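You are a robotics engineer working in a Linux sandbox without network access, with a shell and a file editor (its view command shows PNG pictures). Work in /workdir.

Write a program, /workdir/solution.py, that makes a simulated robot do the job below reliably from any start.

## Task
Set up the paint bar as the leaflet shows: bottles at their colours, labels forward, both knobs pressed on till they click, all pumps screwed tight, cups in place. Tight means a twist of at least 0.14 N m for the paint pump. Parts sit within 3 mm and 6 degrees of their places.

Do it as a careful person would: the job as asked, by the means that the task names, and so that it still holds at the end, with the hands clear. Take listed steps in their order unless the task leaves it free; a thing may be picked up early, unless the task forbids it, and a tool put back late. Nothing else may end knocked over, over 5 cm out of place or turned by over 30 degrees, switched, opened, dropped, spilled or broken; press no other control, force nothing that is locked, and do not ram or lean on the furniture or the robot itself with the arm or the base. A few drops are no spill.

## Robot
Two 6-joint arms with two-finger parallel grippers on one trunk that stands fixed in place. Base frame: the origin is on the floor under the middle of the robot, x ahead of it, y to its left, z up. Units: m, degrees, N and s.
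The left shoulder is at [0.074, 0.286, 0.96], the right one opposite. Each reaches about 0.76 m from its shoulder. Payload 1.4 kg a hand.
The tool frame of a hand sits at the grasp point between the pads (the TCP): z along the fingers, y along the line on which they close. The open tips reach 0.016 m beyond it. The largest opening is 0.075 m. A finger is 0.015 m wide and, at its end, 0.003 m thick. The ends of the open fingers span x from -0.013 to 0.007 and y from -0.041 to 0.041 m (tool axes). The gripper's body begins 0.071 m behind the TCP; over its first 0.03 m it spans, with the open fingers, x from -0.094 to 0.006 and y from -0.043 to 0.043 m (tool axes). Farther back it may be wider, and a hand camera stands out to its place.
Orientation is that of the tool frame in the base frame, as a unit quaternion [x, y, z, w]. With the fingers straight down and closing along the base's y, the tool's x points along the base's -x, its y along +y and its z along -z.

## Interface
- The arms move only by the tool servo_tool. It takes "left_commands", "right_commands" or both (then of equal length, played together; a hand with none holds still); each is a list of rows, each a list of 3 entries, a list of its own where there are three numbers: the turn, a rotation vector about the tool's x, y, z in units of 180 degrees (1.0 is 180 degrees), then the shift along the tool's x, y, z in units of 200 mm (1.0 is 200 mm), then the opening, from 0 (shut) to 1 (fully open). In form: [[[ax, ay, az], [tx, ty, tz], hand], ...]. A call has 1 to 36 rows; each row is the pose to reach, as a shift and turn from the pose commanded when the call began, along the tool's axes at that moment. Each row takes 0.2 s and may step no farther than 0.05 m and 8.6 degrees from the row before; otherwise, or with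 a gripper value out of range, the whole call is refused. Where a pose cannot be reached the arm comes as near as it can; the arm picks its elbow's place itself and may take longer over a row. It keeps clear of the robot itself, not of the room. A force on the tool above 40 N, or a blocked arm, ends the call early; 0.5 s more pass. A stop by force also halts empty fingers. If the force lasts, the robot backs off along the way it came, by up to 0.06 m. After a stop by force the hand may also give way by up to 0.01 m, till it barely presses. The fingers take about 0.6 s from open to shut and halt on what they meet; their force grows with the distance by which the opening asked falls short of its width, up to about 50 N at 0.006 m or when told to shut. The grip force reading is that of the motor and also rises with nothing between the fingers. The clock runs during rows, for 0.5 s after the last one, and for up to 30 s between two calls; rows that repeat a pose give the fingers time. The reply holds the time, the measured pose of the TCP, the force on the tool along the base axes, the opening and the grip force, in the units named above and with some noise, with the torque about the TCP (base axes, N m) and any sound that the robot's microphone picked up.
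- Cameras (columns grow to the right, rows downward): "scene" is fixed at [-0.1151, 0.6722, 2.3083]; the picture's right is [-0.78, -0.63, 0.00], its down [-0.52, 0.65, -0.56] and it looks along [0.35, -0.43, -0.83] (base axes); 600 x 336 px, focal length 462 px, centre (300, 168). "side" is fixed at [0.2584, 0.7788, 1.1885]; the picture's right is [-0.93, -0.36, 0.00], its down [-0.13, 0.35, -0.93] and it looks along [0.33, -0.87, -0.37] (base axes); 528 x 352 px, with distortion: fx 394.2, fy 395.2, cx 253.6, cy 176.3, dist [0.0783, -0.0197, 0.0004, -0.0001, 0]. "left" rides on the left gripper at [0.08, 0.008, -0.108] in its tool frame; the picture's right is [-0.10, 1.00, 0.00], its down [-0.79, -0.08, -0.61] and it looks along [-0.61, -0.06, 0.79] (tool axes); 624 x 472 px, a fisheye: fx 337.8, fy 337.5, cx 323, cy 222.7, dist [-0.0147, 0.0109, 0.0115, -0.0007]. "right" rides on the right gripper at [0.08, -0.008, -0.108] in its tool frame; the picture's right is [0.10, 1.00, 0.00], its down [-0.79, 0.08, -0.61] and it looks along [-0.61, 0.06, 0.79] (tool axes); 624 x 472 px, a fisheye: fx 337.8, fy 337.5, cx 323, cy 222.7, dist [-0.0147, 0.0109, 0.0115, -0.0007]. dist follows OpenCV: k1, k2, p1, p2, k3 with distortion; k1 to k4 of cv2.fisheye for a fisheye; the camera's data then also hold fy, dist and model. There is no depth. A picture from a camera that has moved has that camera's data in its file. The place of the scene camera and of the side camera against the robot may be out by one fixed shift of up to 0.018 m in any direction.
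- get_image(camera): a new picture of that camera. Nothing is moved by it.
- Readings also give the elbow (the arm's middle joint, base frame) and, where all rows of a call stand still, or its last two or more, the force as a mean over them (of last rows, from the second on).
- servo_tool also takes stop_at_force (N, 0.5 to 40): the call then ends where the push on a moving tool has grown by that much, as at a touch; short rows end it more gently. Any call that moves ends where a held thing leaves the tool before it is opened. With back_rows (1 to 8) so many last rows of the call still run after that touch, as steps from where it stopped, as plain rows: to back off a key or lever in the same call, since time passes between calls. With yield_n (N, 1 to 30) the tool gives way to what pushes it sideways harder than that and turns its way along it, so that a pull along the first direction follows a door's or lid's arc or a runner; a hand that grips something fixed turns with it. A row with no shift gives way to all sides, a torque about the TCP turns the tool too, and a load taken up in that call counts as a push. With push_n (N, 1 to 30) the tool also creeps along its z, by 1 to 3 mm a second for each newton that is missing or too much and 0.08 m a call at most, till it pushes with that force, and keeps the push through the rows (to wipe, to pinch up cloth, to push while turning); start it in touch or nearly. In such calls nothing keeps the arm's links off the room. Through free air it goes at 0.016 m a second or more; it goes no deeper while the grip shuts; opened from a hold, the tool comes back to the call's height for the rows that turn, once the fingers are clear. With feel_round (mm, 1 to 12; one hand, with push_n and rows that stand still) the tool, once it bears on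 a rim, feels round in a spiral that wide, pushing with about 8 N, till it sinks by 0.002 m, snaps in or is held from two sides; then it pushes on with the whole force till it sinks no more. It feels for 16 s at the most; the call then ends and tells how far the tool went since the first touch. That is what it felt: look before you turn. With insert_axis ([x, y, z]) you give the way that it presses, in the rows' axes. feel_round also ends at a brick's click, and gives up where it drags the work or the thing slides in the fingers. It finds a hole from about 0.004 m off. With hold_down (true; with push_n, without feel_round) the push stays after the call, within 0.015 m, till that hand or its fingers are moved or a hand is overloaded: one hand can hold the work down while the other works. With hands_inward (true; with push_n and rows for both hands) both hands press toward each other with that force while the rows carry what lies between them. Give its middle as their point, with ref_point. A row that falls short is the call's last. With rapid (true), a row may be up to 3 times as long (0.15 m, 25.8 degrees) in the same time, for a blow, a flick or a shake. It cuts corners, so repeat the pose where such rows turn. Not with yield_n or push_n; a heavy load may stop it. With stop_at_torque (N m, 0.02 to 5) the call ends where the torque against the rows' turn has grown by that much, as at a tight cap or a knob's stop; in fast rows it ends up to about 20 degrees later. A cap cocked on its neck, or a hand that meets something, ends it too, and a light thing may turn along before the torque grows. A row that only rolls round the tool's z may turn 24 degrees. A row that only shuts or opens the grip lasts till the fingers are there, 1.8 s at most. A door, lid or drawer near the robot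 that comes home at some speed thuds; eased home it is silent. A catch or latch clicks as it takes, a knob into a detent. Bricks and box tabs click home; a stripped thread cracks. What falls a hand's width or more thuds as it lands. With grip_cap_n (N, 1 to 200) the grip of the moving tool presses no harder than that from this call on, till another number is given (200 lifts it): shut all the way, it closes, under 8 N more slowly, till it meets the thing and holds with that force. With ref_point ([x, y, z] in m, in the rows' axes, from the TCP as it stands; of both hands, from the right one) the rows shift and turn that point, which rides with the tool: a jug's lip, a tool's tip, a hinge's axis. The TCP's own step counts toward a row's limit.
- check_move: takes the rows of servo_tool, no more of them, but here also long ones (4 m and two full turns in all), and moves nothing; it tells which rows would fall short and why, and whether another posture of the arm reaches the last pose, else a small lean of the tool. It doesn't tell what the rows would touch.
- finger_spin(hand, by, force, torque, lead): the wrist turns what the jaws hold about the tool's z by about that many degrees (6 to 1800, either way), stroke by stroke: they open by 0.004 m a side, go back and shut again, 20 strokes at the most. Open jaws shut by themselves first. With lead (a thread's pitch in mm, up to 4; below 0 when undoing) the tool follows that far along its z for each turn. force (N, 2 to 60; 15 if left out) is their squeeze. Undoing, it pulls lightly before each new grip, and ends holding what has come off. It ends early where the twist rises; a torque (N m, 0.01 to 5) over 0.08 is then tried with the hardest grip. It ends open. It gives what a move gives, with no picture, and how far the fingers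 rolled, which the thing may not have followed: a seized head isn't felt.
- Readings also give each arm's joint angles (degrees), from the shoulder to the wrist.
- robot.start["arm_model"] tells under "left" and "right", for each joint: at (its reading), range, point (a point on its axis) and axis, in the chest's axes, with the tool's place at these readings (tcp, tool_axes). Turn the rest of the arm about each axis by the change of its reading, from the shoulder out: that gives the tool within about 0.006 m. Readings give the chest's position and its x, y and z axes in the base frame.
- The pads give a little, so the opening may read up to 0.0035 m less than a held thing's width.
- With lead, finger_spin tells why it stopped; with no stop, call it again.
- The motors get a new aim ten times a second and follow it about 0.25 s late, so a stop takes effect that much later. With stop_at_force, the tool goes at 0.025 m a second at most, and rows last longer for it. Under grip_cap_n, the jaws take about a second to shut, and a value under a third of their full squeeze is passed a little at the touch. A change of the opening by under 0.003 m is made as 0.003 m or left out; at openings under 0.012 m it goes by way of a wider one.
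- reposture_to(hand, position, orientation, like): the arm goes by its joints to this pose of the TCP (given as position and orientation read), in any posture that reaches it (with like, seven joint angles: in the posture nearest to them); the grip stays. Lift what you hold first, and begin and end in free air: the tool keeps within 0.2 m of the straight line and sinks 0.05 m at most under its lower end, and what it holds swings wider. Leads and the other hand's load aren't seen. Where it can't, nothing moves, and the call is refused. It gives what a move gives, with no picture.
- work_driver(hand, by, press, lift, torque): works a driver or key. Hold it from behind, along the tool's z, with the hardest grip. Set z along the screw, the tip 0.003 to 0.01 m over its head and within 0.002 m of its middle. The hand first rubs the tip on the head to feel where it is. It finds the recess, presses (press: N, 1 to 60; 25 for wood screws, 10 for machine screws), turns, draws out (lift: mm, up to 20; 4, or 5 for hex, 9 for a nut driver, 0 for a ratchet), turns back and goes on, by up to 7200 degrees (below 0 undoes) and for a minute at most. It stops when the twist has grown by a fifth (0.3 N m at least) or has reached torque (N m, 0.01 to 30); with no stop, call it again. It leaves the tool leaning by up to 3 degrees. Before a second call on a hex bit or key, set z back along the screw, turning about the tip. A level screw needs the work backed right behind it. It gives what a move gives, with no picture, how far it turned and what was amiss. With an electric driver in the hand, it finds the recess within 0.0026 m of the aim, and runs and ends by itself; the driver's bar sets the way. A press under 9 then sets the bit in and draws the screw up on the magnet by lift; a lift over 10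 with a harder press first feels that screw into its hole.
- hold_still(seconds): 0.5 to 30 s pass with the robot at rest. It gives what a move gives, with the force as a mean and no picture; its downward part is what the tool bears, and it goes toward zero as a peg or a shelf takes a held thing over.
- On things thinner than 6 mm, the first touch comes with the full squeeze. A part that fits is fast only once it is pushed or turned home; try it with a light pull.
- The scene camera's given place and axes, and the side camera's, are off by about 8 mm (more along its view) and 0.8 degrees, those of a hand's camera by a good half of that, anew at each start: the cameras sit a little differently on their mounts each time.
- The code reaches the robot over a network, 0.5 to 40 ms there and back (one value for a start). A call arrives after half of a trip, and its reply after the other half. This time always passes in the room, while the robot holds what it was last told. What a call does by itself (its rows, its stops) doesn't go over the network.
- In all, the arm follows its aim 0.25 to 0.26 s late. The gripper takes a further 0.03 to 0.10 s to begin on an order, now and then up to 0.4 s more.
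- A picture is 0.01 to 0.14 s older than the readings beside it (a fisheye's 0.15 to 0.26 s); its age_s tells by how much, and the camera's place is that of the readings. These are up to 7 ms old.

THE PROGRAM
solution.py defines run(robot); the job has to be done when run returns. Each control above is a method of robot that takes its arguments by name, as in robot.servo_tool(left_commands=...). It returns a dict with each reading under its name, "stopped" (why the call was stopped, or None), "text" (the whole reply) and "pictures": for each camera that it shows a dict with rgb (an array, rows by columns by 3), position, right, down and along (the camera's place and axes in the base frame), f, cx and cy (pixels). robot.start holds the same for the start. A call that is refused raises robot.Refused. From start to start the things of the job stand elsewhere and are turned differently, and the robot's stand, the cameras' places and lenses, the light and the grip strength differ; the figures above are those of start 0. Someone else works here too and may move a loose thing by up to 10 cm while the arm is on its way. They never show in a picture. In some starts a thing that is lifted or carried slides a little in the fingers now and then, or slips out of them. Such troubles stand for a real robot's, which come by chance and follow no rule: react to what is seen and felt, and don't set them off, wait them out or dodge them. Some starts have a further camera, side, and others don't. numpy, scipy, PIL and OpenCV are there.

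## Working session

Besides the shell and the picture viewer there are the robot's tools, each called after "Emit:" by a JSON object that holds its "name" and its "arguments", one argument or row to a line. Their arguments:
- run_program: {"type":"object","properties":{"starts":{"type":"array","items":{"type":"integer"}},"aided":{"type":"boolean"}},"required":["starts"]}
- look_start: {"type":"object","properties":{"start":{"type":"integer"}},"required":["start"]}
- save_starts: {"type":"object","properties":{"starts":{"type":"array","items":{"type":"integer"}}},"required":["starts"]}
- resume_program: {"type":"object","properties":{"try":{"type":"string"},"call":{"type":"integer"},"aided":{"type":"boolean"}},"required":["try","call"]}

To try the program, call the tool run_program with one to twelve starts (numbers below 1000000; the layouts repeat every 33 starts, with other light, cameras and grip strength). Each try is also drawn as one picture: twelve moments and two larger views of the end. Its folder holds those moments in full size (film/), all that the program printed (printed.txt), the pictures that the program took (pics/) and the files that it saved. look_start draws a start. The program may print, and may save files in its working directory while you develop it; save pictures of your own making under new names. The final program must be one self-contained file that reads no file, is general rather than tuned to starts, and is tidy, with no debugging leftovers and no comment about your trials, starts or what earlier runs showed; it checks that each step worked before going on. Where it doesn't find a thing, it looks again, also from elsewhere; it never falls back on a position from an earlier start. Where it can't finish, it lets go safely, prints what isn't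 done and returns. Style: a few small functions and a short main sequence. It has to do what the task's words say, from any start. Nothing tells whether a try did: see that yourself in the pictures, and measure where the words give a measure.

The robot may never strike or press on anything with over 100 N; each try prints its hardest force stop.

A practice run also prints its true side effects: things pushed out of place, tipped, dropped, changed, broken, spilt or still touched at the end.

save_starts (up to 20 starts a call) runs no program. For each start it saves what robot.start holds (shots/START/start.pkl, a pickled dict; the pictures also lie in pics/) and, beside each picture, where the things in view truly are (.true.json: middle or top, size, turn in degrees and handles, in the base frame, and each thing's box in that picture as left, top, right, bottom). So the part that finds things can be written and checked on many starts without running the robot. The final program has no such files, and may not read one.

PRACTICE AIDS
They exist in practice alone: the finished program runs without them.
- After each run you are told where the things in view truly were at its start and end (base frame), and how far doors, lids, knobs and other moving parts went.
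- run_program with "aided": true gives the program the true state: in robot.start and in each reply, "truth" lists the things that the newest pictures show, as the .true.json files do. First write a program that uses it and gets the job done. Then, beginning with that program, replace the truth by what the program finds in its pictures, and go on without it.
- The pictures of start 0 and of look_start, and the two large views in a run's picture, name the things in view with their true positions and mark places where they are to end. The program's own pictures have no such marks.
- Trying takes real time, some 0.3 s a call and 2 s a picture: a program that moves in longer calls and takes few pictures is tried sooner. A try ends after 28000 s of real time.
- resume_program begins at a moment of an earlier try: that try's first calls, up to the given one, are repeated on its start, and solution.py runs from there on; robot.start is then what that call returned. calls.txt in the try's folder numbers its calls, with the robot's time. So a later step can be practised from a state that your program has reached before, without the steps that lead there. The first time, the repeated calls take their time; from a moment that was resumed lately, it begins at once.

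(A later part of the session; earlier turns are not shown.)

```bash
cd /workdir && cat src/22_body.py src/25_kinds.py src/30_views.py src/40_belief.py src/50_finding.py
```

```text
# ---------------------------------------------------------------- the robot's own bulk, as balls

def string_of_balls(a, b, radius, count):
    return np.c_[np.linspace(a, b, count), np.full(count, radius)] / 1e3


FINGER_BALLS = np.concatenate([
    string_of_balls((6 - radius, radius, z), (back + radius, radius, z), radius, count)
    for z, back, radius, count in ((14, -5, 2, 2), (8, -12, 2.5, 3), (1, -19, 3, 4), (-8, -28, 4, 4),
                                   (-19, -39, 6.5, 4), (-33, -54, 9.5, 4), (-52, -94, 13, 4))])
HAND_BALLS = np.concatenate(
    [string_of_balls((-12, y, -76), (-76, y, -76), 21, 3) for y in (-28, 0, 28)]
    + [string_of_balls((-44, 0, -112), (-44, 0, -166), 33, 3), string_of_balls((10, 0, -108), (60, 0, -122), 18, 3),
       string_of_balls((84, -8, -118), (84, 8, -118), 20, 2)])
OUTERMOST = [1, 24, 26, 49, -1, -2]


def hand_balls(width):
    """Centres in the tool frame, and radii."""
    finger = FINGER_BALLS + np.multiply.outer(width, (0, 0.5, 0, 0))[..., None, :]
    body = np.broadcast_to(HAND_BALLS, finger.shape[:-2] + HAND_BALLS.shape)
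    return np.concatenate([finger, finger * (1, -1, 1, 1), body], -2)


def arm_balls(side, q, width):
    """Centres of the balls of the hand and the arm at these joint angles, and their radii."""
    axes, points, tool = chain(side, q)
    hand = hand_balls(width)
    elbow, wrist, centre = points[..., 2, :], points[..., 3, :], points[..., 4, :]
    links = [(centre - share * axes[..., 4, :], 0.034) for share in (0.035, 0.065)] + [((wrist + centre) / 2, 0.04)]
    links += [(wrist + share * (elbow - wrist), 0.045) for share in np.linspace(0, 1, 6)]
    links += [(elbow + share * (points[..., 1, :] - elbow), 0.05) for share in (0.14, 0.28)]
    centres = np.concatenate([apply(tool, hand[..., :3]), np.stack([link[0] for link in links], -2)], -2)
    return centres, np.r_[hand_balls(0)[:, 3], [link[1] for link in links]]


class Balls:
    """An arm as something that is in the way or hides things."""

    def __init__(self, centres, radii):
        self.centres, self.radii = centres, radii
        low, high = (centres - radii[:, None]).min(0), (centres + radii[:, None]).max(0)
        self.centre, self.half = (low + high) / 2, (high - low) / 2

    def distance(self, points):
        return (cdist(points, self.centres) - self.radii).min(-1)

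    def hides(self, eye, points):
        rays, centres = points - eye, self.centres - eye
        along = np.clip(rays @ centres.T / (rays ** 2).sum(1)[:, None], 0, 1)
        return (norm(along[..., None] * rays[:, None] - centres, axis=-1) < self.radii + 0.001).any(1)


TRUNK = Shape([Prism(None, 400, 960, 500, 905, -45)] + [rod(None, 150, 905, 1030, 60, 300 * way) for way in SIDES.values()])
TABLE_TOP = Shape([Prism(None, 1000, 2400, -60, 0, 500)])
ROOMY = 0.04


def clearance(solids, centres, radii=0.0):
    """How far each ball is from the solids, up to what counts as roomy."""
    flat, reach = centres.reshape(-1, 3), np.broadcast_to(radii, centres.shape[:-1]).ravel()
    free = np.full(len(flat), ROOMY)
    for shape, T in solids:
        near = np.flatnonzero(abs(flat[:, 2] - apply(T, shape.centre)[2]) < abs(T[2, :3]) @ shape.half + reach + ROOMY)
        local = apply(inv(T), flat[near])
        close = (abs(local - shape.centre) - shape.half).max(1) < reach[near] + free[near]
        if close.any():
            near = near[close]
            free[near] = np.minimum(free[near], shape.distance(local[close]) - reach[near])
    return free.reshape(centres.shape[:-1])


def unhidden(eye, points, solids):
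    """Which of the points the eye sees past the solids."""
    seen = np.ones(len(points), bool)
    for shape, T in solids:
        rays, centre = points[seen] - eye, apply(T, shape.centre) - eye
        if (norm(np.cross(unit(rays), centre), axis=1) < norm(shape.half)).any():
            seen[seen] = ~shape.hides(apply(inv(T), eye), apply(inv(T), points[seen]))
    return seen


def turns(count, span=360):
    return at(yaw=rad(span) * np.arange(count) / count)


def lying(z, lean=90):
    return pose(rot(1, rad(lean)), (0, 0, z))


# A kind of thing: how many there are, groups of poses in which it may rest (but for x and y), a point that
# shows a telling paint, how many places to try, the edge support that proves it, how far it may lean
# (degrees), how far to the left of the base it is laid out, and its weight (N).
Kind = namedtuple("Kind", "shape number rests key seeds proof lean sides weight", defaults=[0.0])
TABLE, TRAY_TOP = 0.74, 0.746
STANDING = at(z=0.743)
LEFT, RIGHT, MIDDLE = (0.0, 0.62), (-0.62, -0.08), (-0.25, 0.25)
KINDS = {
    "base": Kind(BASE, 1, [turns(72) @ at(z=TABLE)], ((33, -59, 24), "red"), 250, 0.4, 0.05, MIDDLE, 6.0),
    "left tray": Kind(TRAY, 1, [turns(1) @ at(z=TABLE)], ((0, 0, 6), "tray"), 2000, 0.2, 0.05, (0.15, 0.5)),
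    "right tray": Kind(TRAY, 1, [turns(1) @ at(z=TABLE)], ((0, 0, 6), "tray"), 2000, 0.2, 0.05, (-0.5, -0.15)),
    "rack": Kind(RACK, 1, [turns(36, 180) @ at(z=TRAY_TOP)], ((0, 0, 105), "wood"), 1200, 0.33, 0.2, RIGHT),
    **{colour: Kind(BOTTLES[colour], 1, [turns(6, 90) @ STANDING], ((0, 0, 80), colour), 1500 if colour == "white" else 200, 0.3, 0.5, LEFT, 2.7)
       for colour in COLOURS[::-1]},
    "plate": Kind(PLATE, 1, [turns(36, 180) @ at(z=0.753)], ((0, 0, 8), "wood"), 1500, 0.35, 1, RIGHT, 0.5),
    "rail": Kind(RAIL, 1, [turns(36, 180) @ STANDING], ((0, 0, 16), "slate"), 900, 0.35, 1.5, (-0.15, 0.6), 1.0),
    "leaflet": Kind(LEAFLET, 1, [turns(1) @ lying(TABLE, -65)], ((10, 0, 0), "white"), 2000, 0.2, 4, MIDDLE),
    "cup": Kind(CUP, 4, [turns(1) @ STANDING], ((0, 0, 20), "cup"), 3000, 0.4, 3, LEFT),
    "knob": Kind(KNOB, 2, [turns(9, 180) @ lying(0.754), turns(1) @ at(z=0.76)], ((0, 0, 0), "teal"), 150, 0.5, 2, RIGHT),
    "pump": Kind(PUMP, 4, [turns(36) @ lying(0.76), turns(1) @ at(z=0.86), turns(6) @ lying(0.856, 15)], ((0, 0, 0), "black"), 500, 0.33, 5, RIGHT, 0.25),
}


# ---------------------------------------------------------------- pictures

def hand_parts(width):
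    """The corners of the hand's convex parts in the tool frame: three for each finger, then the body."""
    slices = ((0.016, -0.002, 0.003), (-0.010, -0.026, 0.007), (-0.035, -0.050, 0.017), (-0.058, -0.094, 0.024))
    rings = [[(x, y, z) for x in (back, 0.007) for y in (width / 2, width / 2 + thick)] for z, back, thick in slices]
    parts = [np.array(a + b) * [1, way, 1] for way in (1, -1) for a, b in zip(rings, rings[1:])]
    return parts + [np.stack(grid((-0.094, 0.006), (-0.048, 0, 0.048), (-0.057, -0.09, -0.13)), 1)]


class View:
    """A picture of a hand camera, with the camera's pose and a mask of what its own hand leaves free."""

    def __init__(self, picture, width, mount):
        self.rgb, self.dist = np.ascontiguousarray(picture["rgb"]), picture["dist"]
        self.focal, self.middle = np.array([picture["f"], picture["fy"]]), np.array([picture["cx"], picture["cy"]])
        self.camera, self.table = np.eye(4), np.full(3, 140.0)
        self.free = np.zeros(self.rgb.shape[:2], np.uint8)
        self.free[3:-3, 3:-3] = 1
        for part in hand_parts(width) if mount is not None else ():
            corners = apply(inv(mount), part)
            outline = cv2.convexHull(self.project((corners + corners[:, None]).reshape(-1, 3)).astype(np.int32))
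            cv2.fillConvexPoly(self.free, outline, 0)
            cv2.polylines(self.free, [outline], True, 0, 7)

    def project(self, points):
        radius = np.hypot(points[..., 0], points[..., 1]) + 1e-9
        angle = np.minimum(np.arctan2(radius, points[..., 2]), 1.4)
        stretch = angle * np.polyval([*self.dist[::-1], 1], angle * angle) / radius
        return self.middle + self.focal * points[..., :2] * stretch[..., None]

    def pixels(self, points):
        return self.project(apply(inv(self.camera), points))

    def index(self, pixels):
        height, width = self.free.shape
        return np.clip(pixels[..., 1] + 0.5, 0, height - 1).astype(int), np.clip(pixels[..., 0] + 0.5, 0, width - 1).astype(int)

    def shows(self, pixels):
        return self.free[self.index(pixels)] > 0

    def sees(self, points, others):
        """Which of the points the picture shows, with these shapes at these poses in the way."""
        seen = self.shows(self.pixels(points))
        seen[seen] = unhidden(self.camera[:3, 3], points[seen], others)
        return seen

    def colours(self, pixels):
        flat = pixels.reshape(len(pixels), -1, 2).astype(np.float32)
        found = cv2.remap(self.rgb, flat, None, cv2.INTER_LINEAR, borderMode=cv2.BORDER_REPLICATE)
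        return found.reshape(pixels.shape[:-1] + (3,)).astype(np.float32)

    @cached_property
    def chances(self):
        """For each paint, how likely each pixel shows it (0 to 255, at half size)."""
        tints = tint(cv2.resize(self.rgb, None, fx=0.5, fy=0.5, interpolation=cv2.INTER_AREA) / np.float32(self.table), np.float32(1))
        likely = np.stack([(1 + strangeness(tints, k) / 8) ** -5.5 / PAINT_SPREAD[k].prod() for k in PAINT.values()], -1)
        return (255 * likely / (likely.sum(-1, keepdims=True) + 3)).astype(np.uint8)

    def votes(self, points, paints):
        """How well the picture agrees that the points have these paints, and whether it shows them at all."""
        rows, columns = self.index(self.pixels(points))
        shown = self.free[rows, columns]
        return self.chances[rows // 2, columns // 2, paints] * shown / 255, shown

    def edges_near(self, pixels, normals, paints, reach):
        """The best edges across each normal: their offsets in pixels, and their merits from 0 to 1."""
        steps = np.arange(-reach - 3, reach + 4)
        line = pixels[:, None] + steps[:, None] * normals[:, None]
        sideways = np.array([-2.0, -1, 0, 1, 2])[:, None, None] * (normals[:, ::-1] * [1, -1])[:, None, None]
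        colours = self.colours(line[:, None] + sideways).mean(1)
        change = norm(colours[:, 2:] - colours[:, :-2], axis=-1)
        before, here, after = change[:, 1:-3], change[:, 2:-2], change[:, 3:-1]
        inner, outer = tint(colours[:, 1:-5], self.table), tint(colours[:, 5:-1], self.table)
        contrast = np.minimum(norm((inner - outer) * [2, 2, 1], axis=-1), 2.5 * here / (colours[:, 3:-3].mean(-1) + 25))
        merits = contrast ** 2 / (contrast ** 2 + 0.15 ** 2) * (here >= before) * (here > after) * self.shows(line[:, 3:-3])
        inside = np.minimum(strangeness(inner, paints[:, None]), strangeness(tint(colours[:, :-6], self.table), paints[:, None]))
        alike = np.exp(-norm((inner - outer)[..., :2], axis=-1) / 0.08)
        merits *= np.where(paints[:, None] < 0, 0.7, (1 - 0.5 * alike) / (1 + (inside / 14) ** 2))
        offsets = steps[3:-3] + np.clip((before - after) / (2 * (before + after - 2 * here) - 1e-6), -0.5, 0.5)
        best = np.argsort(-merits, 1)[:, :2 + reach // 4]
        return np.take_along_axis(offsets, best, 1), np.take_along_axis(merits, best, 1)

    def outline(self, shape, T, others=()):
        """The shape's visible edge points: pixels, normals, paints, and the shift along the normals for a nudge."""
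        points, tangents, outwards, paints = shape.edges(apply(inv(T), self.camera[:3, 3]))
        seen = self.sees(apply(T, points), [(shape, T), *others])
        placed = apply(T, points[seen])
        pixels = self.pixels(placed)
        slopes = (self.pixels(placed[:, None] + 1e-5 * np.eye(3)) - pixels[:, None]) / 1e-5
        along, out = (np.einsum("ni,nij->nj", v[seen] @ T[:3, :3].T, slopes) for v in (tangents, outwards))
        normals = unit(along)[:, ::-1] * [1, -1]
        normals *= np.where((normals * out).sum(1) < 0, -1, 1)[:, None]
        shifts = np.einsum("nij,nj->ni", slopes, normals)
        return pixels, normals, paints[seen], np.c_[np.cross(placed - T[:3, 3], shifts), shifts]


Fit = namedtuple("Fit", "pose information pull support count")
BLUR = 0.3


def best_step(offsets, merits, slopes, start, blur):
    """From many first guesses, the step that lays the outline on most edges."""
    tries, size = 40 if blur > 1 else 1, len(start)
    steps = start + np.random.default_rng(0).normal(size=(tries, size)) * np.linspace(0, 1.5, tries)[:, None]
    pairs = (slopes[:, :, None] * slopes[:, None]).reshape(len(slopes), -1)
    for width in np.geomspace(blur, 0.7, 9):
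        near = merits * np.exp(-0.5 * ((offsets - ((steps - start) @ slopes.T)[..., None]) / width) ** 2)
        total = near.sum(-1) + 1e-9
        weights = np.minimum(total, 1) / (2 * width ** 2)
        aims = (near * offsets).sum(-1) / total + slopes @ start
        steps = np.linalg.solve((weights @ pairs).reshape(-1, size, size) + np.eye(size), ((weights * aims) @ slopes)[..., None])[..., 0]
    best = np.argmax(near.max(-1).sum(1) - 0.5 * (steps ** 2).sum(1))
    return steps[best], near[best].max(-1), aims[best]


def fit(view, shape, guess, doubt, others=()):
    """Lays the shape's outline on the picture's edges, near a guess of the given covariance.
    The step is in units of that doubt; its last entry lets blur swell or shrink the outline."""
    values, vectors = np.linalg.eigh(doubt)
    root, step, reach = vectors * np.sqrt(np.maximum(values, 0)), np.zeros(7), 60
    while True:
        pixels, normals, paints, slopes = view.outline(shape, nudged(guess, root @ step[:6]), others)
        if len(pixels) < 8:
            return Fit(guess, np.zeros((6, 6)), np.zeros(6), 0.0, 0)
        reach = int(np.clip(3 * np.percentile(norm(slopes @ root, axis=1), 80), 3, max(reach // 2, 3)))
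        offsets, merits = view.edges_near(pixels, normals, paints, reach)
        swell = np.full(len(pixels), BLUR)
        step, hits, aims = best_step(offsets - BLUR * step[6], merits, np.c_[slopes @ root, swell], step, max(reach / 4, 1))
        if reach == 3:
            weights = hits / (0.15 + 0.012 * len(hits))
            weighted = slopes.T * weights - np.outer(slopes.T @ weights, weights) / (weights.sum() + BLUR ** -2)
            return Fit(nudged(guess, root @ step[:6]), weighted @ slopes, weighted @ aims, hits.mean(), len(hits))


# ---------------------------------------------------------------- what the robot believes

def spread(turn, shift):
    """The covariance of a nudge from its spreads in degrees and millimetres."""
    return np.diag(np.r_[rad(turn) * np.ones(3), np.array(shift) * np.ones(3) / 1e3]) ** 2


class Belief:
    """A Kalman filter over the errors of the joints, the cameras' mounts and the things' poses."""

    def __init__(self):
        self.cov, self.frames = np.zeros((0, 0)), []

    def enrol(self, frame, cov):
        frame.block = slice(len(self.cov), len(self.cov) + len(cov))
        self.cov = np.pad(self.cov, (0, len(cov)))
        self.frames.append(frame)
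        self.loosen(frame, cov)

    def loosen(self, frame, cov, keep=1.0):
        """Adds doubt about a frame, and keeps the given share of its old error."""
        self.cov[frame.block] *= np.reshape(keep, (-1, 1))
        self.cov[:, frame.block] *= keep
        self.cov[frame.block, frame.block] += cov

    def doubt(self, slope):
        return slope @ self.cov @ slope.T

    def absorb(self, slope, doubt, found):
        gain = self.cov @ slope.T @ np.linalg.inv(np.eye(6) + found.information @ doubt)
        steps = gain @ found.pull
        self.cov -= gain @ found.information @ slope @ self.cov
        self.cov = (self.cov + self.cov.T) / 2
        for frame in self.frames:
            frame.correct(steps[frame.block])


class Frame:
    """Something that rides on its parent, or stands in the room, at a pose that is not known exactly."""

    def __init__(self, belief, parent, local, cov):
        self.belief, self.parent, self.local = belief, parent, local
        belief.enrol(self, cov)

    @property
    def pose(self):
        return self.parent.pose @ self.local if self.parent else self.local

    def correct(self, step):
        self.local = nudged(self.local, step)

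    def slope(self, point):
        """How the errors nudge a frame that rides on this one at the point."""
        slope = self.parent.slope(point) if self.parent else np.zeros((6, len(self.belief.cov)))
        R = self.parent.pose[:3, :3] if self.parent else np.eye(3)
        slope[:, self.block] += np.block([[R, 0 * R], [np.cross(R.T, point - self.pose[:3, 3]).T, R]])
        return slope

    def put(self, parent, T, cov):
        """Starts afresh at a pose in the room, with a doubt in the room's axes."""
        self.parent, self.local = parent, inv(parent.pose) @ T if parent else T
        R = np.kron(np.eye(2), parent.pose[:3, :3] if parent else np.eye(3))
        self.belief.loosen(self, R.T @ cov @ R, keep=0.0)


class Joints:
    """Where an arm truly is: its stand and its joints' zeros are off, it sags, it has slack, and its turret has play."""

    ZERO, SAG = rad([0.3, 0.5, 0.5, 2.8, 1.8, 2.8]), rad([0, 0.06, 0.15, 0.4, 0.4, 0.1])
    SLACK, PLAY = rad(0.12), rad(0.14)

    def __init__(self, belief, side, q):
        self.belief, self.side, self.q, self.lag, self.errors = belief, side, q, 0.0, np.zeros(18)
        self.stand = Frame(belief, None, at(*shoulder(side)), spread(0.5, (6, 4, 3)))
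        belief.enrol(self, np.diag(np.r_[self.ZERO, self.SAG, np.full(6, self.SLACK)]) ** 2)
        self.correct(0)

    def basis(self, q):
        return np.c_[np.eye(6), np.diag(weight_torques(self.side, q)), np.eye(6)]

    def correct(self, step):
        self.errors += step
        self.mix, self.foot = self.basis(self.q), self.stand.pose @ at(*-shoulder(self.side))
        self.bias = self.mix @ self.errors - self.lag * np.eye(6)[0]
        self.pose = self.place(self.q)

    def place(self, q):
        """The tool's true pose at these readings."""
        return self.foot @ forward(self.side, q + self.bias)

    def solve(self, T):
        """The readings at which the tool truly has this pose."""
        return inverse(self.side, inv(self.foot) @ T) - self.bias

    def slope(self, point):
        slope = self.stand.slope(point)
        slope[:, self.block] = jacobian(self.side, self.q + self.bias, apply(inv(self.foot), point)) @ self.mix
        return slope

    def lag_at(self, q):
        return np.clip(self.lag + q[0] - self.q[0], -self.PLAY, self.PLAY)

    def stand_at(self, q, lag=None):
        """Takes a new reading; the farther the arm has moved, the less is left of its old slack."""
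        keep = np.exp(-norm(q - self.q) / 1.5 - min(norm(q - self.q), 0.02))
        shares = np.r_[np.ones(12), np.full(6, keep)]
        self.belief.loosen(self, np.diag((1 - shares ** 2) * self.SLACK ** 2), shares)
        self.q, self.lag = q, self.lag_at(q) if lag is None else lag
        self.correct((shares - 1) * self.errors)


# ---------------------------------------------------------------- finding things

def probes(shape):
    """Points that should show the shape's paints, points round it that should not, and their weights."""
    rng, inside, outside = np.random.default_rng(0), {}, []
    for prism in (*shape.solids, *shape.marks):
        if prism.paint in (None, "steel"):
            continue
        low = max(prism.z0, prism.z1 - 0.004) if prism.crisp else prism.z0
        points = np.c_[prism.middle + 0.75 * prism.half * rng.uniform(-1, 1, (40, 2)), rng.uniform(low, prism.z1, 40)]
        for mark in shape.marks if prism.crisp else ():
            if mark.round:
                points = points[norm(points[:, :2] - mark.middle, axis=1) > mark.corner + 0.002]
        inside.setdefault(prism.paint, []).extend(points[:int(4 + 16 / len(shape.solids) ** 2 + 80 * (2 * prism.half.max() + prism.z1 - low))])
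        ring = np.concatenate([prism.ring(z, 0.007) for z in (low, (low + prism.z1) / 2, prism.z1)])
        ring = rng.permutation(ring[shape.distance(ring) > 0.006]) if len(ring) else ring
        outside += [(point, PAINT[prism.paint]) for point in ring[:int(5 + 24 / len(shape.solids) ** 2 + 120 * prism.half.max())]]
    rows = [(point, PAINT[paint], 1 / len(points) / len(inside)) for paint, points in inside.items() for point in points]
    rows += [(point, paint, -0.7 / len(outside)) for point, paint in outside]
    return [np.array(column) for column in zip(*rows)]


def agreement(views, points, paints):
    votes, shown = np.sum([view.votes(points.astype(np.float32), paints) for view in views], 0)
    return votes / (shown + 0.3)


def distinct(poses, scores, count, shift, turn):
    """The indices of the best poses that differ from each other by this shift or turn."""
    kept, left = [], np.argsort(-scores)
    while len(left) and len(kept) < count:
        kept.append(left[0])
        same_turn = (np.einsum("nij,ij->n", poses[left, :3, :3], poses[left[0], :3, :3]) - 1) / 2 > np.cos(turn)
        left = left[~same_turn | (norm(poses[left, :3, 3] - poses[left[0], :3, 3], axis=1) > shift)]
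    return kept


def hunches(views, kind, rests, spots, count):
    """Poses near the spots (x, y) at which the pictures' colours suit this kind of thing."""
    points, paints, weights = probes(kind.shape)
    keys, rng = apply(rests, np.array(kind.key[0]) / 1e3), np.random.default_rng(0)
    hits = agreement(views, np.c_[spots, np.full(len(spots), keys[0, 2])], PAINT[kind.key[1]])
    seeds = spots[[k for k in np.argsort(-hits)[:kind.seeds] if hits[k] > 0.15]]
    poses = (at(*seeds.T)[:, None] @ shifted(rests, keys * (-1, -1, 0))).reshape(-1, 4, 4)
    jitter = np.r_[rad([kind.lean ** 2 / 6, kind.lean ** 2 / 6, 3 + kind.lean]), 0.003, 0.003, min(kind.lean, 3) / 2e3]
    for share, keep in ((4, 2500), (1, 6 * count), (1, 4 * count), (1, 3 * count), (1, 2 * count), (1, count)):
        if not len(poses):
            break
        scores = agreement(views, apply(poses, points[::share]), paints[::share]) @ weights[::share]
        poses = poses[np.argsort(-scores)[:keep] if share > 1 else distinct(poses, scores, keep, 0.014, rad(40))]
        if share == 1 and keep > count:
            steps = rng.normal(size=(24, 6)) * jitter * keep / count / 4 * (np.arange(24) > 0)[:, None]
            poses = nudged(np.tile(poses, (24, 1, 1)), np.repeat(steps, len(poses), 0))
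    return poses


def label_sign(view, T, others):
    """Above zero where the bottle's front shows print, below where it is plain."""
    points = apply(T, np.stack(grid(np.linspace(-0.012, 0.012, 7), [-0.024], np.linspace(0.04, 0.072, 14)), 1))
    facing, seen = -T[:3, 1] @ unit(view.camera[:3, 3] - points[0]), view.sees(points, others).reshape(7, 14).all(1)
    if facing < 0.2 or seen.sum() < 3:
        return 0.0
    light = np.log(view.colours(view.pixels(points)).mean(-1) + 10).reshape(7, 14)[seen]
    return seen.mean() * facing * np.clip(np.median(abs(light[:, 2:] - light[:, :-2]).mean(1)) / 0.06 - 1, -1, 1)


def hole_sign(view, T, others):
    """Above zero where the knob's lower end is dark in its middle, below where it is plain."""
    points = apply(T, np.concatenate([apply(turns(8), (radius, 0, -0.0145)) for radius in (0.0015, 0.0065)]))
    facing = -T[:3, 2] @ unit(view.camera[:3, 3] - points[0])
    if facing < 0.3 or not view.sees(points, others).all():
        return 0.0
    middle, rim = np.log(view.colours(view.pixels(points))[:, 1:].mean(-1) + 3).reshape(2, 8)
    return facing ** 2 * np.clip((np.median(rim) - middle.mean()) / 0.12 - 1, -1, 1)


def spout_sign(view, T, others):
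    """Above zero where the pump's spout shows black, below where something else shows there."""
    points, eye = apply(T, np.linspace((0.015, 0, 0.031), (0.025, 0, 0.031), 5)), view.camera[:3, 3]
    seen = view.sees(points, others) & ~PUMP.hides(apply(inv(T), eye), apply(inv(T), 2 * points - eye))
    return (seen * (view.votes(points, PAINT["black"])[0] - 0.3)).mean()


# The ways round that the outline does not tell apart, and the sign that does.
SIGNS = {"knob": (pose(rot(0, [0, np.pi])), hole_sign), "pump": (turns(36), spout_sign), **dict.fromkeys(COLOURS, (turns(4), label_sign))}
FACES = {"knob": (0, 0, -1), **dict.fromkeys(COLOURS, (0, -1, 0))}
```

```bash
cd /workdir && cat src/55_arm.py src/60_world.py
```

```text
# ---------------------------------------------------------------- driving an arm

WIDEST = 0.075


class Trouble(Exception):
    """A step went wrong; it may be tried again."""


def read_tool(reply, side):
    return pose(Rotation.from_quat(reply[side + "_orientation"]).as_matrix(), reply[side + "_position"])


def read_camera(picture):
    return pose(np.transpose([picture["right"], picture["down"], picture["along"]]), picture["position"])


# The joints are springs (N m per radian) with friction: each trails its order by a slack that builds up over a short way.
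# The shoulder's slack grows with the weight on it.
STIFFNESS = np.array([80, 80, 75, 10.5, 10, 10])
SLACK, SLACK_GAIN = rad([0.24, 0.2, 0.45, 0.42, 0.32, 0.34]), rad([0, 0.045, 0, 0, 0, 0])
SLACK_WAY = rad([0.25, 0.08, 0.07, 0.11, 0.19, 0.15])


def trail(slack, move, most):
    full = most * np.sign(move)
    return full + (slack - full) * np.exp(-abs(move) / SLACK_WAY)


class Arm:
    """Poses are true poses in the room; q are joint angles as the arm reads them.
    The order last given is q plus the slack, the flex under the load's weight and the press, and a trim."""

    def __init__(self, robot, belief, side):
        self.robot, self.side, self.load, self.opening, self.tables, self.heard = robot, side, None, WIDEST, [], []
        reading = read_tool(robot.start, side)
        self.mount = inv(reading) @ read_camera(robot.start["pictures"][side])
        self.joints = Joints(belief, side, inverse(side, reading))
        self.camera = Frame(belief, self.joints, self.mount, spread(0.3, 4))
        self.order, self.slack, self.trim = self.joints.q, np.zeros(6), np.zeros(6)
        self.read(robot.start)

    @property
    def pose(self):
        return self.joints.pose

    def read(self, reply):
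        self.reply, self.width = reply, reply[self.side + "_width"]
        self.force = np.array(reply.get(self.side + "_mean force", reply[self.side + "_contact_force"]))
        self.joints.stand_at(inverse(self.side, read_tool(reply, self.side)))
        self.heard.append(str(reply.get("heard")))

    def balls(self, q=None, width=None):
        q, width = self.joints.q if q is None else q, self.width if width is None else width
        centres, radii = arm_balls(self.side, q + self.joints.bias, width)
        return apply(self.joints.foot, centres), radii

    def flex(self, qs, push=None, spot=None):
        """How far the orders must lead the joints to bear the load, and to push with a force at a spot of the tool."""
        axes, points, tools = chain(self.side, qs)
        middle = apply(self.load.local, self.load.shape.centre) if self.load else np.zeros(3)
        forces = [(middle, UP * self.load.kind.weight if self.load else 0 * UP), (middle if spot is None else spot, 0 * UP if push is None else push)]
        return sum(np.cross(axes, apply(tools, where)[..., None, :] - points) @ force for where, force in forces) / STIFFNESS

    def most_slack(self, q):
        return SLACK + SLACK_GAIN * abs(weight_torques(self.side, q))

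    def twist(self, point):
        """The torque on the hand about an upright axis through a point."""
        return self.reply[self.side + "_ft_torque"][2] + np.cross(self.pose[:3, 3] - point, self.force)[2]

    def play(self, orders, **options):
        """Runs one row for each order."""
        steps = inv(forward(self.side, self.order)) @ forward(self.side, orders)
        rows = [[(rotvec(step) / np.pi).tolist(), (step[:3, 3] / 0.2).tolist(), self.opening / WIDEST] for step in steps]
        try:
            self.read(self.robot.servo_tool(**{self.side + "_commands": rows}, **options))
        except self.robot.Refused as refusal:
            raise Trouble(f"a move was refused ({refusal})") from None
        self.order = orders[-1]
        if self.reply["stopped"]:
            self.take_stop(self.reply["stopped"])

    def take_stop(self, reason):
        """A stop sets the order to the place reached. It is harmless if the arm only lagged at the end of a long reach."""
        q, aim = self.joints.q, self.order - self.slack - self.trim - self.flex(self.order)
        self.slack, self.trim = -np.clip(self.flex(q), -self.most_slack(q), self.most_slack(q)), np.zeros(6)
        self.order = q + self.flex(q) + self.slack
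        if "blocked" not in reason or norm(gap(*forward(self.side, [q, aim]))[3:]) > 0.05 or norm(self.force) > 12:
            raise Trouble(f"the {self.side} arm was {reason}")

    def pause(self, rows=1, **options):
        self.play([self.order] * rows, **options)

    def follow(self, path, pace=0.04, push=None, spot=None):
        """Goes along a dense path, at most the pace (m) a row, starting and stopping gently.
        With a push (N) it is in touch with something; else it goes through free air."""
        if joint_room(path).min() < min(-rad(1.5), joint_room(self.joints.q) - 0.01):
            raise Trouble(f"the {self.side} arm cannot reach")
        while len(path):
            slacks, most = [self.slack], self.most_slack(path[-1])
            for move in np.diff(np.r_[[self.joints.q], path], axis=0):
                slacks.append(trail(slacks[-1], move, most))
            orders = np.r_[[self.order], path + slacks[1:] + self.flex(path, push, spot) + self.trim]
            steps = gap(*forward(self.side, [orders[:-1], orders[1:]]))
            way = np.r_[0, np.cumsum(np.maximum(norm(steps[:, :3], axis=1) / min(rad(8), 4 * pace), norm(steps[:, 3:], axis=1) / pace) + 1e-9)]
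            end = max(np.searchsorted(way, 22, "right") - 1, 1)
            time = np.linspace(0, 1, min(int(1.3 * way[end]) + 2, 35))[1:]
            marks = way[end] * (time - 0.3 * np.sin(2 * np.pi * time) / (2 * np.pi))
            self.slack = slacks[end]
            self.play(np.transpose([np.interp(np.r_[marks, way[end]], way, joint) for joint in orders.T]))
            if push is None and not self.reply["stopped"]:
                self.learn(path[end - 1] - self.joints.q, most)
            path = path[end:]

    def learn(self, short, most):
        """Puts down what a move through free air fell short by to slack, then to trim, and the rest to a misjudged order."""
        slack = np.clip(self.slack + 0.77 * short, -most, most)
        trim, bound = self.trim + short + self.slack - slack, most + 0.4 * abs(self.flex(self.joints.q))
        self.slack, self.trim = slack, np.clip(trim, -bound, bound)
        self.order = self.order + self.trim - trim

    def line(self, T):
        """The path on which the tool goes straight to a pose."""
        step = gap(self.pose, T)
        return self.joints.solve(between(self.pose, T, np.linspace(0, 1, int(100 * norm(step[3:]) + 30 * norm(step[:3])) + 2)[1:]))

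    def glide(self, T, pace=0.02, push=None, spot=None):
        self.follow(self.line(T), pace, push, spot)

    def settle(self, aim, within=0.001, tries=4, point=(0, 0, 0)):
        """Nudges the tool till this point of it stands where the pose puts it; the height matters less."""
        for _ in range(tries):
            if norm((apply(aim, point) - apply(self.pose, point)) * (1, 1, 0.4)) + 0.02 * norm(gap(self.pose, aim)[:3]) < within:
                break
            self.glide(aim)

    def grip(self, opening, force=200):
        self.opening = np.clip(opening, 0, WIDEST)
        self.pause(grip_cap_n=force)

    def snap(self, picture=None):
        """A view of the hand's camera."""
        if picture is None:
            self.pause()
            picture = self.robot.get_image(camera=self.side)["pictures"][self.side]
            self.joints.stand_at(inverse(self.side, read_camera(picture) @ inv(self.mount)))
        view = View(picture, self.width, self.camera.local)
        if len(self.tables) < 9:
            self.tables.append(table_colour(view.rgb))
        view.arm, view.q, view.lag, view.camera = self, self.joints.q, self.joints.lag, self.camera.pose
        view.table = np.median(self.tables, 0)
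        return view


# ---------------------------------------------------------------- the world as the robot knows it

class Thing(Frame):
    def __init__(self, belief, name, T, cov):
        super().__init__(belief, None, T, cov)
        self.name, self.kind, self.shape = name, KINDS[name], KINDS[name].shape
        self.signs, self.missed, self.lost = np.zeros(len(SIGNS[name][0]) if name in SIGNS else 1), False, False
        self.fast = False

    @property
    def middle(self):
        return apply(self.pose, self.shape.centre)

    def play(self, slip):
        """The doubt that comes of a slip by so many millimetres: any way in a hand, else on its floor."""
        turn = slip * min(0.04 / norm(self.shape.half), 1.0)
        if isinstance(self.parent, Joints) or self.name in ("knob", "pump"):
            return spread(turn, slip)
        return spread(turn * np.array([0.1, 0.1, 1]), slip * np.array([1, 1, 0.1]))

    def proved_by(self, found):
        return found.count and found.support > self.kind.proof + 0.5 / np.sqrt(found.count)

    def read_signs(self, view, others):
        """Gathers signs of which way round it lies."""
        if self.name in SIGNS:
            ways, sign = SIGNS[self.name]
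            self.signs = self.signs + np.array([sign(view, T, others) for T in self.pose @ ways])

    @property
    def doubtful_faces(self):
        """The ways in which the faces look that may still turn out to bear its label or its hole."""
        if self.name not in FACES or (likely := self.signs > self.signs.max() - 0.5).sum() < 2:
            return np.zeros((0, 3))
        return (self.pose @ SIGNS[self.name][0])[likely, :3, :3] @ FACES[self.name]

    def orient(self):
        """Takes the likeliest way round."""
        if best := np.argmax(self.signs):
            self.local, self.signs = self.local @ SIGNS[self.name][0][best], np.roll(self.signs, -best)


class World:
    def __init__(self, robot):
        self.belief, self.known, self.edge, self.rng = Belief(), [], 0.2, np.random.default_rng(0)
        self.base, self.surveys, self.setbacks, self.arms = None, 0, 0, [Arm(robot, self.belief, side) for side in SIDES]
        for arm in self.arms:
            self.gauge_fingers(arm.snap(robot.start["pictures"][arm.side]))

    @property
    def things(self):
        """The things whose places are known."""
        return [each for each in self.known if not each.lost and not (each.parent and each.parent is self.base and self.base.lost)]

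    def named(self, *names):
        return [thing for thing in self.things if thing.name in names]

    def other(self, arm):
        return self.arms[arm is self.arms[0]]

    def solids(self, *without):
        """Shapes and poses of the things and arms."""
        return [(each.shape, each.pose) for each in self.things if each not in without] + [
            (Balls(*arm.balls()), np.eye(4)) for arm in self.arms if arm not in without]

    def obstacles(self, *without):
        """While a tall thing may stand anywhere, the table counts as being as high as that."""
        top = TABLE if len(self.named("base", *COLOURS)) == 5 else 0.9
        return self.solids(*without) + [(TRUNK, np.eye(4)), (TABLE_TOP, at(self.edge, 0, top))]

    def floor(self, points):
        """The height of the tray or table under the points."""
        trays = [(abs(apply(inv(tray.pose), points)[..., :2]) < TRAY.half[:2]).all(-1) for tray in self.named("left tray", "right tray")]
        return np.where(np.any(trays, 0), TRAY_TOP, TABLE)

    def snap(self, arm):
        view = arm.snap()
        view.screens = self.solids(arm, *self.things)
        return view

    def gauge_fingers(self, view):
        """Learns from a view where the fingers are against the camera."""
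        arm = view.arm
        view.camera, free, view.free = arm.camera.pose, view.free, np.ones_like(view.free)
        slope = arm.joints.slope(arm.pose[:3, 3]) - arm.camera.slope(arm.pose[:3, 3])
        doubt = self.belief.doubt(slope) + spread(0.05, 0.2)
        self.belief.absorb(slope, doubt, fit(view, Fingers(arm.width), arm.pose, doubt))
        view.free = free

    def match(self, view, thing, slips=(0,)):
        """Fits a thing to a view, and corrects all that is believed if it is there.
        With slips, it is tried whether it fits better for having moved by about so many millimetres."""
        eye = view.arm.camera
        view.camera = eye.pose
        slope = thing.slope(thing.pose[:3, 3]) - eye.slope(thing.pose[:3, 3])
        depth = np.r_[0, 0, 0, thing.middle - eye.pose[:3, 3]] * 0.00025 / np.median(thing.shape.half)
        doubt = self.belief.doubt(slope) + spread(0.04, 0.15) + np.outer(depth, depth)
        others = view.screens + self.solids(thing, *self.arms)
        fits = [fit(view, thing.shape, thing.pose, doubt + thing.play(slip), others) for slip in slips]
        best = np.argmax([each.support - (0.04 + 0.4 / np.sqrt(each.count + 1)) * rank for rank, each in enumerate(fits)])
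        if thing.proved_by(fits[best]):
            self.belief.loosen(thing, thing.play(slips[best]))
            self.belief.absorb(slope, doubt + thing.play(slips[best]), fits[best])
            view.camera = eye.pose
            thing.read_signs(view, others)
        return fits[best]

    def ground(self, thing):
        """Takes it that a thing which seems to sink into the floor, or to float just over it, rests on it."""
        for _ in range(2):
            points = apply(thing.pose, thing.shape.skin)
            heights = points[:, 2] - self.floor(points)
            if heights.min() < 0.002:
                slope, weights = thing.slope(points[heights.argmin()]), np.eye(6)[5] / 0.0005 ** 2
                self.belief.absorb(slope, self.belief.doubt(slope), Fit(None, np.diag(weights), -weights * heights.min(), 1, 1))

    def look(self, arm, *things):
        """Takes a picture and fits these things to it, then the other parts near by. Gives those that it proves."""
        view, near = self.snap(arm), arm.camera.pose[:3, 3]
        others = [each for each in self.named(*PARTS) if each not in things and norm(each.middle - near) < (0.3 if each.parent else 0.4)]
        proved = []
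        for thing in (*things, *others):
            found = self.match(view, thing, (0, 3, 10) if thing in things else (0,))
            if thing.proved_by(found):
                proved.append(thing)
            if found.count > 25:
                thing.missed = found.support < 0.6 * thing.kind.proof
        return proved

    def recall(self, views, things=()):
        """Goes through earlier views again, with what has been learnt since. Gives the fits."""
        fits = []
        for view in views:
            joints = view.arm.joints
            now = joints.q, joints.lag
            joints.stand_at(view.q, view.lag)
            fits += [self.match(view, thing, (0, 3)) for thing in things]
            view.camera, eye = view.arm.camera.pose, view.arm.camera.pose[:3, 3]
            view.doubt = self.belief.doubt(view.arm.camera.slope(eye) - sum(base.slope(eye) for base in self.named("base")))
            joints.stand_at(*now)
        return fits

    def best_views(self, views, shape, T, others, count):
        """The views that show most of a shape, nearness counted in."""
        points = apply(T, shape.skin[::1 + len(shape.skin) // 24])
        worths = [view.sees(points, view.screens + others).mean() / norm(view.camera[:3, 3] - points.mean(0)) ** 2 for view in views]
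        return [views[k] for k in np.argsort(worths)[:-count - 1:-1] if worths[k] > 1]

    def weigh(self, views, name, T):
        """Refines a hunch in the views that show it best. Gives the evidence for it, its pose and doubt."""
        kind, others, evidence = KINDS[name], self.solids(*self.arms), 0.0
        shift, turn = 6 + 60 * norm(kind.shape.half), 3 + 0.2 / norm(kind.shape.half)
        if name in COLOURS:
            T = shifted(T, UP * (self.floor(T[:3, 3]) - T[2, 3]))
        trial = Thing(Belief(), name, T, spread((kind.lean, kind.lean, turn), (shift, shift, min(4, 2 * kind.lean + 0.2))))
        for rank, view in enumerate(self.best_views(views, kind.shape, T, others, 4)):
            lever = np.eye(6)
            lever[3:, :3] = np.cross(np.eye(3), T[:3, 3] - view.camera[:3, 3]).T
            doubt = trial.belief.cov + lever @ view.doubt @ lever.T + spread(0.1, 0.5)
            found = fit(view, kind.shape, trial.pose, doubt, view.screens + others)
            if trial.proved_by(found):
                trial.belief.absorb(np.eye(6), doubt, found)
            evidence += (found.support - kind.proof) * np.sqrt(found.count)
            if rank and evidence < 0:
                break
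        return evidence, trial.pose, trial.belief.cov

    def search(self, views, name, area):
        """Adds the things of a kind that the views show within the area (x0, x1, y0, y1) and that are not known yet."""
        kind, known = KINDS[name], -1
        while known < (known := len(self.named(name))) < kind.number:
            spots = np.stack(grid(np.arange(*area[:2], 0.005), np.arange(*area[2:], 0.005)), 1)
            for twin in self.named(name):
                spots = spots[norm(spots - twin.pose[:2, 3], axis=1) > 0.022]
            guesses = [T for rests in kind.rests for T in hunches(views, kind, rests, spots, 3 + 2 * (kind.number - known))]
            verdicts = [self.weigh(views, name, T) for T in guesses if self.vacant(kind.shape, T, 0.008)]
            verdicts = sorted((each for each in verdicts if self.vacant(kind.shape, each[1], 0.004)), key=lambda each: -each[0])
            for evidence, T, cov in verdicts:
                if len(self.named(name)) < kind.number and evidence > max(1.5, 0.7 * verdicts[0][0]) and self.vacant(kind.shape, T, 0.004):
                    self.adopt(views, name, T, 4 * cov)

    def adopt(self, views, name, T, cov):
        """Believes in a new thing, or in a lost one at its new place."""
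        if not any(each.lost for each in self.known if each.name == name):
            self.known.append(Thing(self.belief, name, T, cov))
            self.known[-1].lost = True
        thing = next(each for each in self.known if each.name == name and each.lost)
        thing.put(None, T, cov)
        thing.signs, thing.missed, thing.lost = 0 * thing.signs, False, False
        self.base = self.base or thing
        self.recall(self.best_views(views, thing.shape, T, self.solids(thing, *self.arms), 7), [thing])
        thing.orient()
        if name in PARTS:
            self.ground(thing)
        thing.lost = not self.vacant(thing.shape, thing.pose, 0.006, thing)

    def verify(self, views, thing):
        """Gives a thing up for lost if views that should show it do not."""
        fits = self.recall(self.best_views(views, thing.shape, thing.pose, self.solids(thing, *self.arms), 4), [thing])
        thing.missed = False
        thing.lost = sum(each.count for each in fits) > 40 and sum((each.support - 0.8 * thing.kind.proof) * each.count for each in fits) < 0

    def vacant(self, shape, T, depth, itself=None):
        """Whether a shape would stand free of the known things, but for this depth."""
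        cores = apply(T, np.array([np.r_[s.middle, (s.z0 + s.z1) / 2] for s in shape.solids]))
        points = np.r_[apply(T, shape.skin), cores]
        return all(thing.shape.distance(apply(inv(thing.pose), points)).min() > -depth
                   for thing in self.things if "tray" not in thing.name and thing.name != "rack" and itself not in (thing, thing.parent or thing))

    def find_all(self, views):
        """Checks what is known against a survey's views, and seeks what is missing.
        The base comes first, for it tells where the cameras truly were."""
        for view in views:
            view.table = np.median(view.arm.tables, 0)
        self.recall(views)
        central = sorted(views, key=lambda view: norm(view.pixels(np.array([0.5, 0.0, TABLE])) - (320, 100)))
        for thing in self.named("base"):
            self.verify(views, thing)
        for view in central:
            self.search([view], "base", (0.25, 0.8, -0.4, 0.5))
        if not self.named("base"):
            raise Trouble("the base is not to be seen")
        self.recall(central, [self.base])
        self.recall(views)
        for thing in self.named(*PARTS):
            if not thing.parent:
                self.verify(views, thing)
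        if not self.surveys:
            xs = np.arange(0.1, 0.5, 0.004)
            shares = agreement(views, np.stack(grid(xs, np.linspace(-0.5, 0.5, 60), [TABLE]), 1), PAINT["table"]).reshape(len(xs), -1).mean(1)
            self.edge = xs[np.argmax(shares > shares.max() / 2)]
        for name, kind in KINDS.items():
            if len(self.named(name)) < kind.number:
                self.recall(views)
                sides = (-0.7, 0.7) if self.surveys and name in PARTS else kind.sides
                self.search(views, name, (self.edge, 0.85, *self.base.pose[1, 3] + np.array(sides)))
        self.surveys += 1
```

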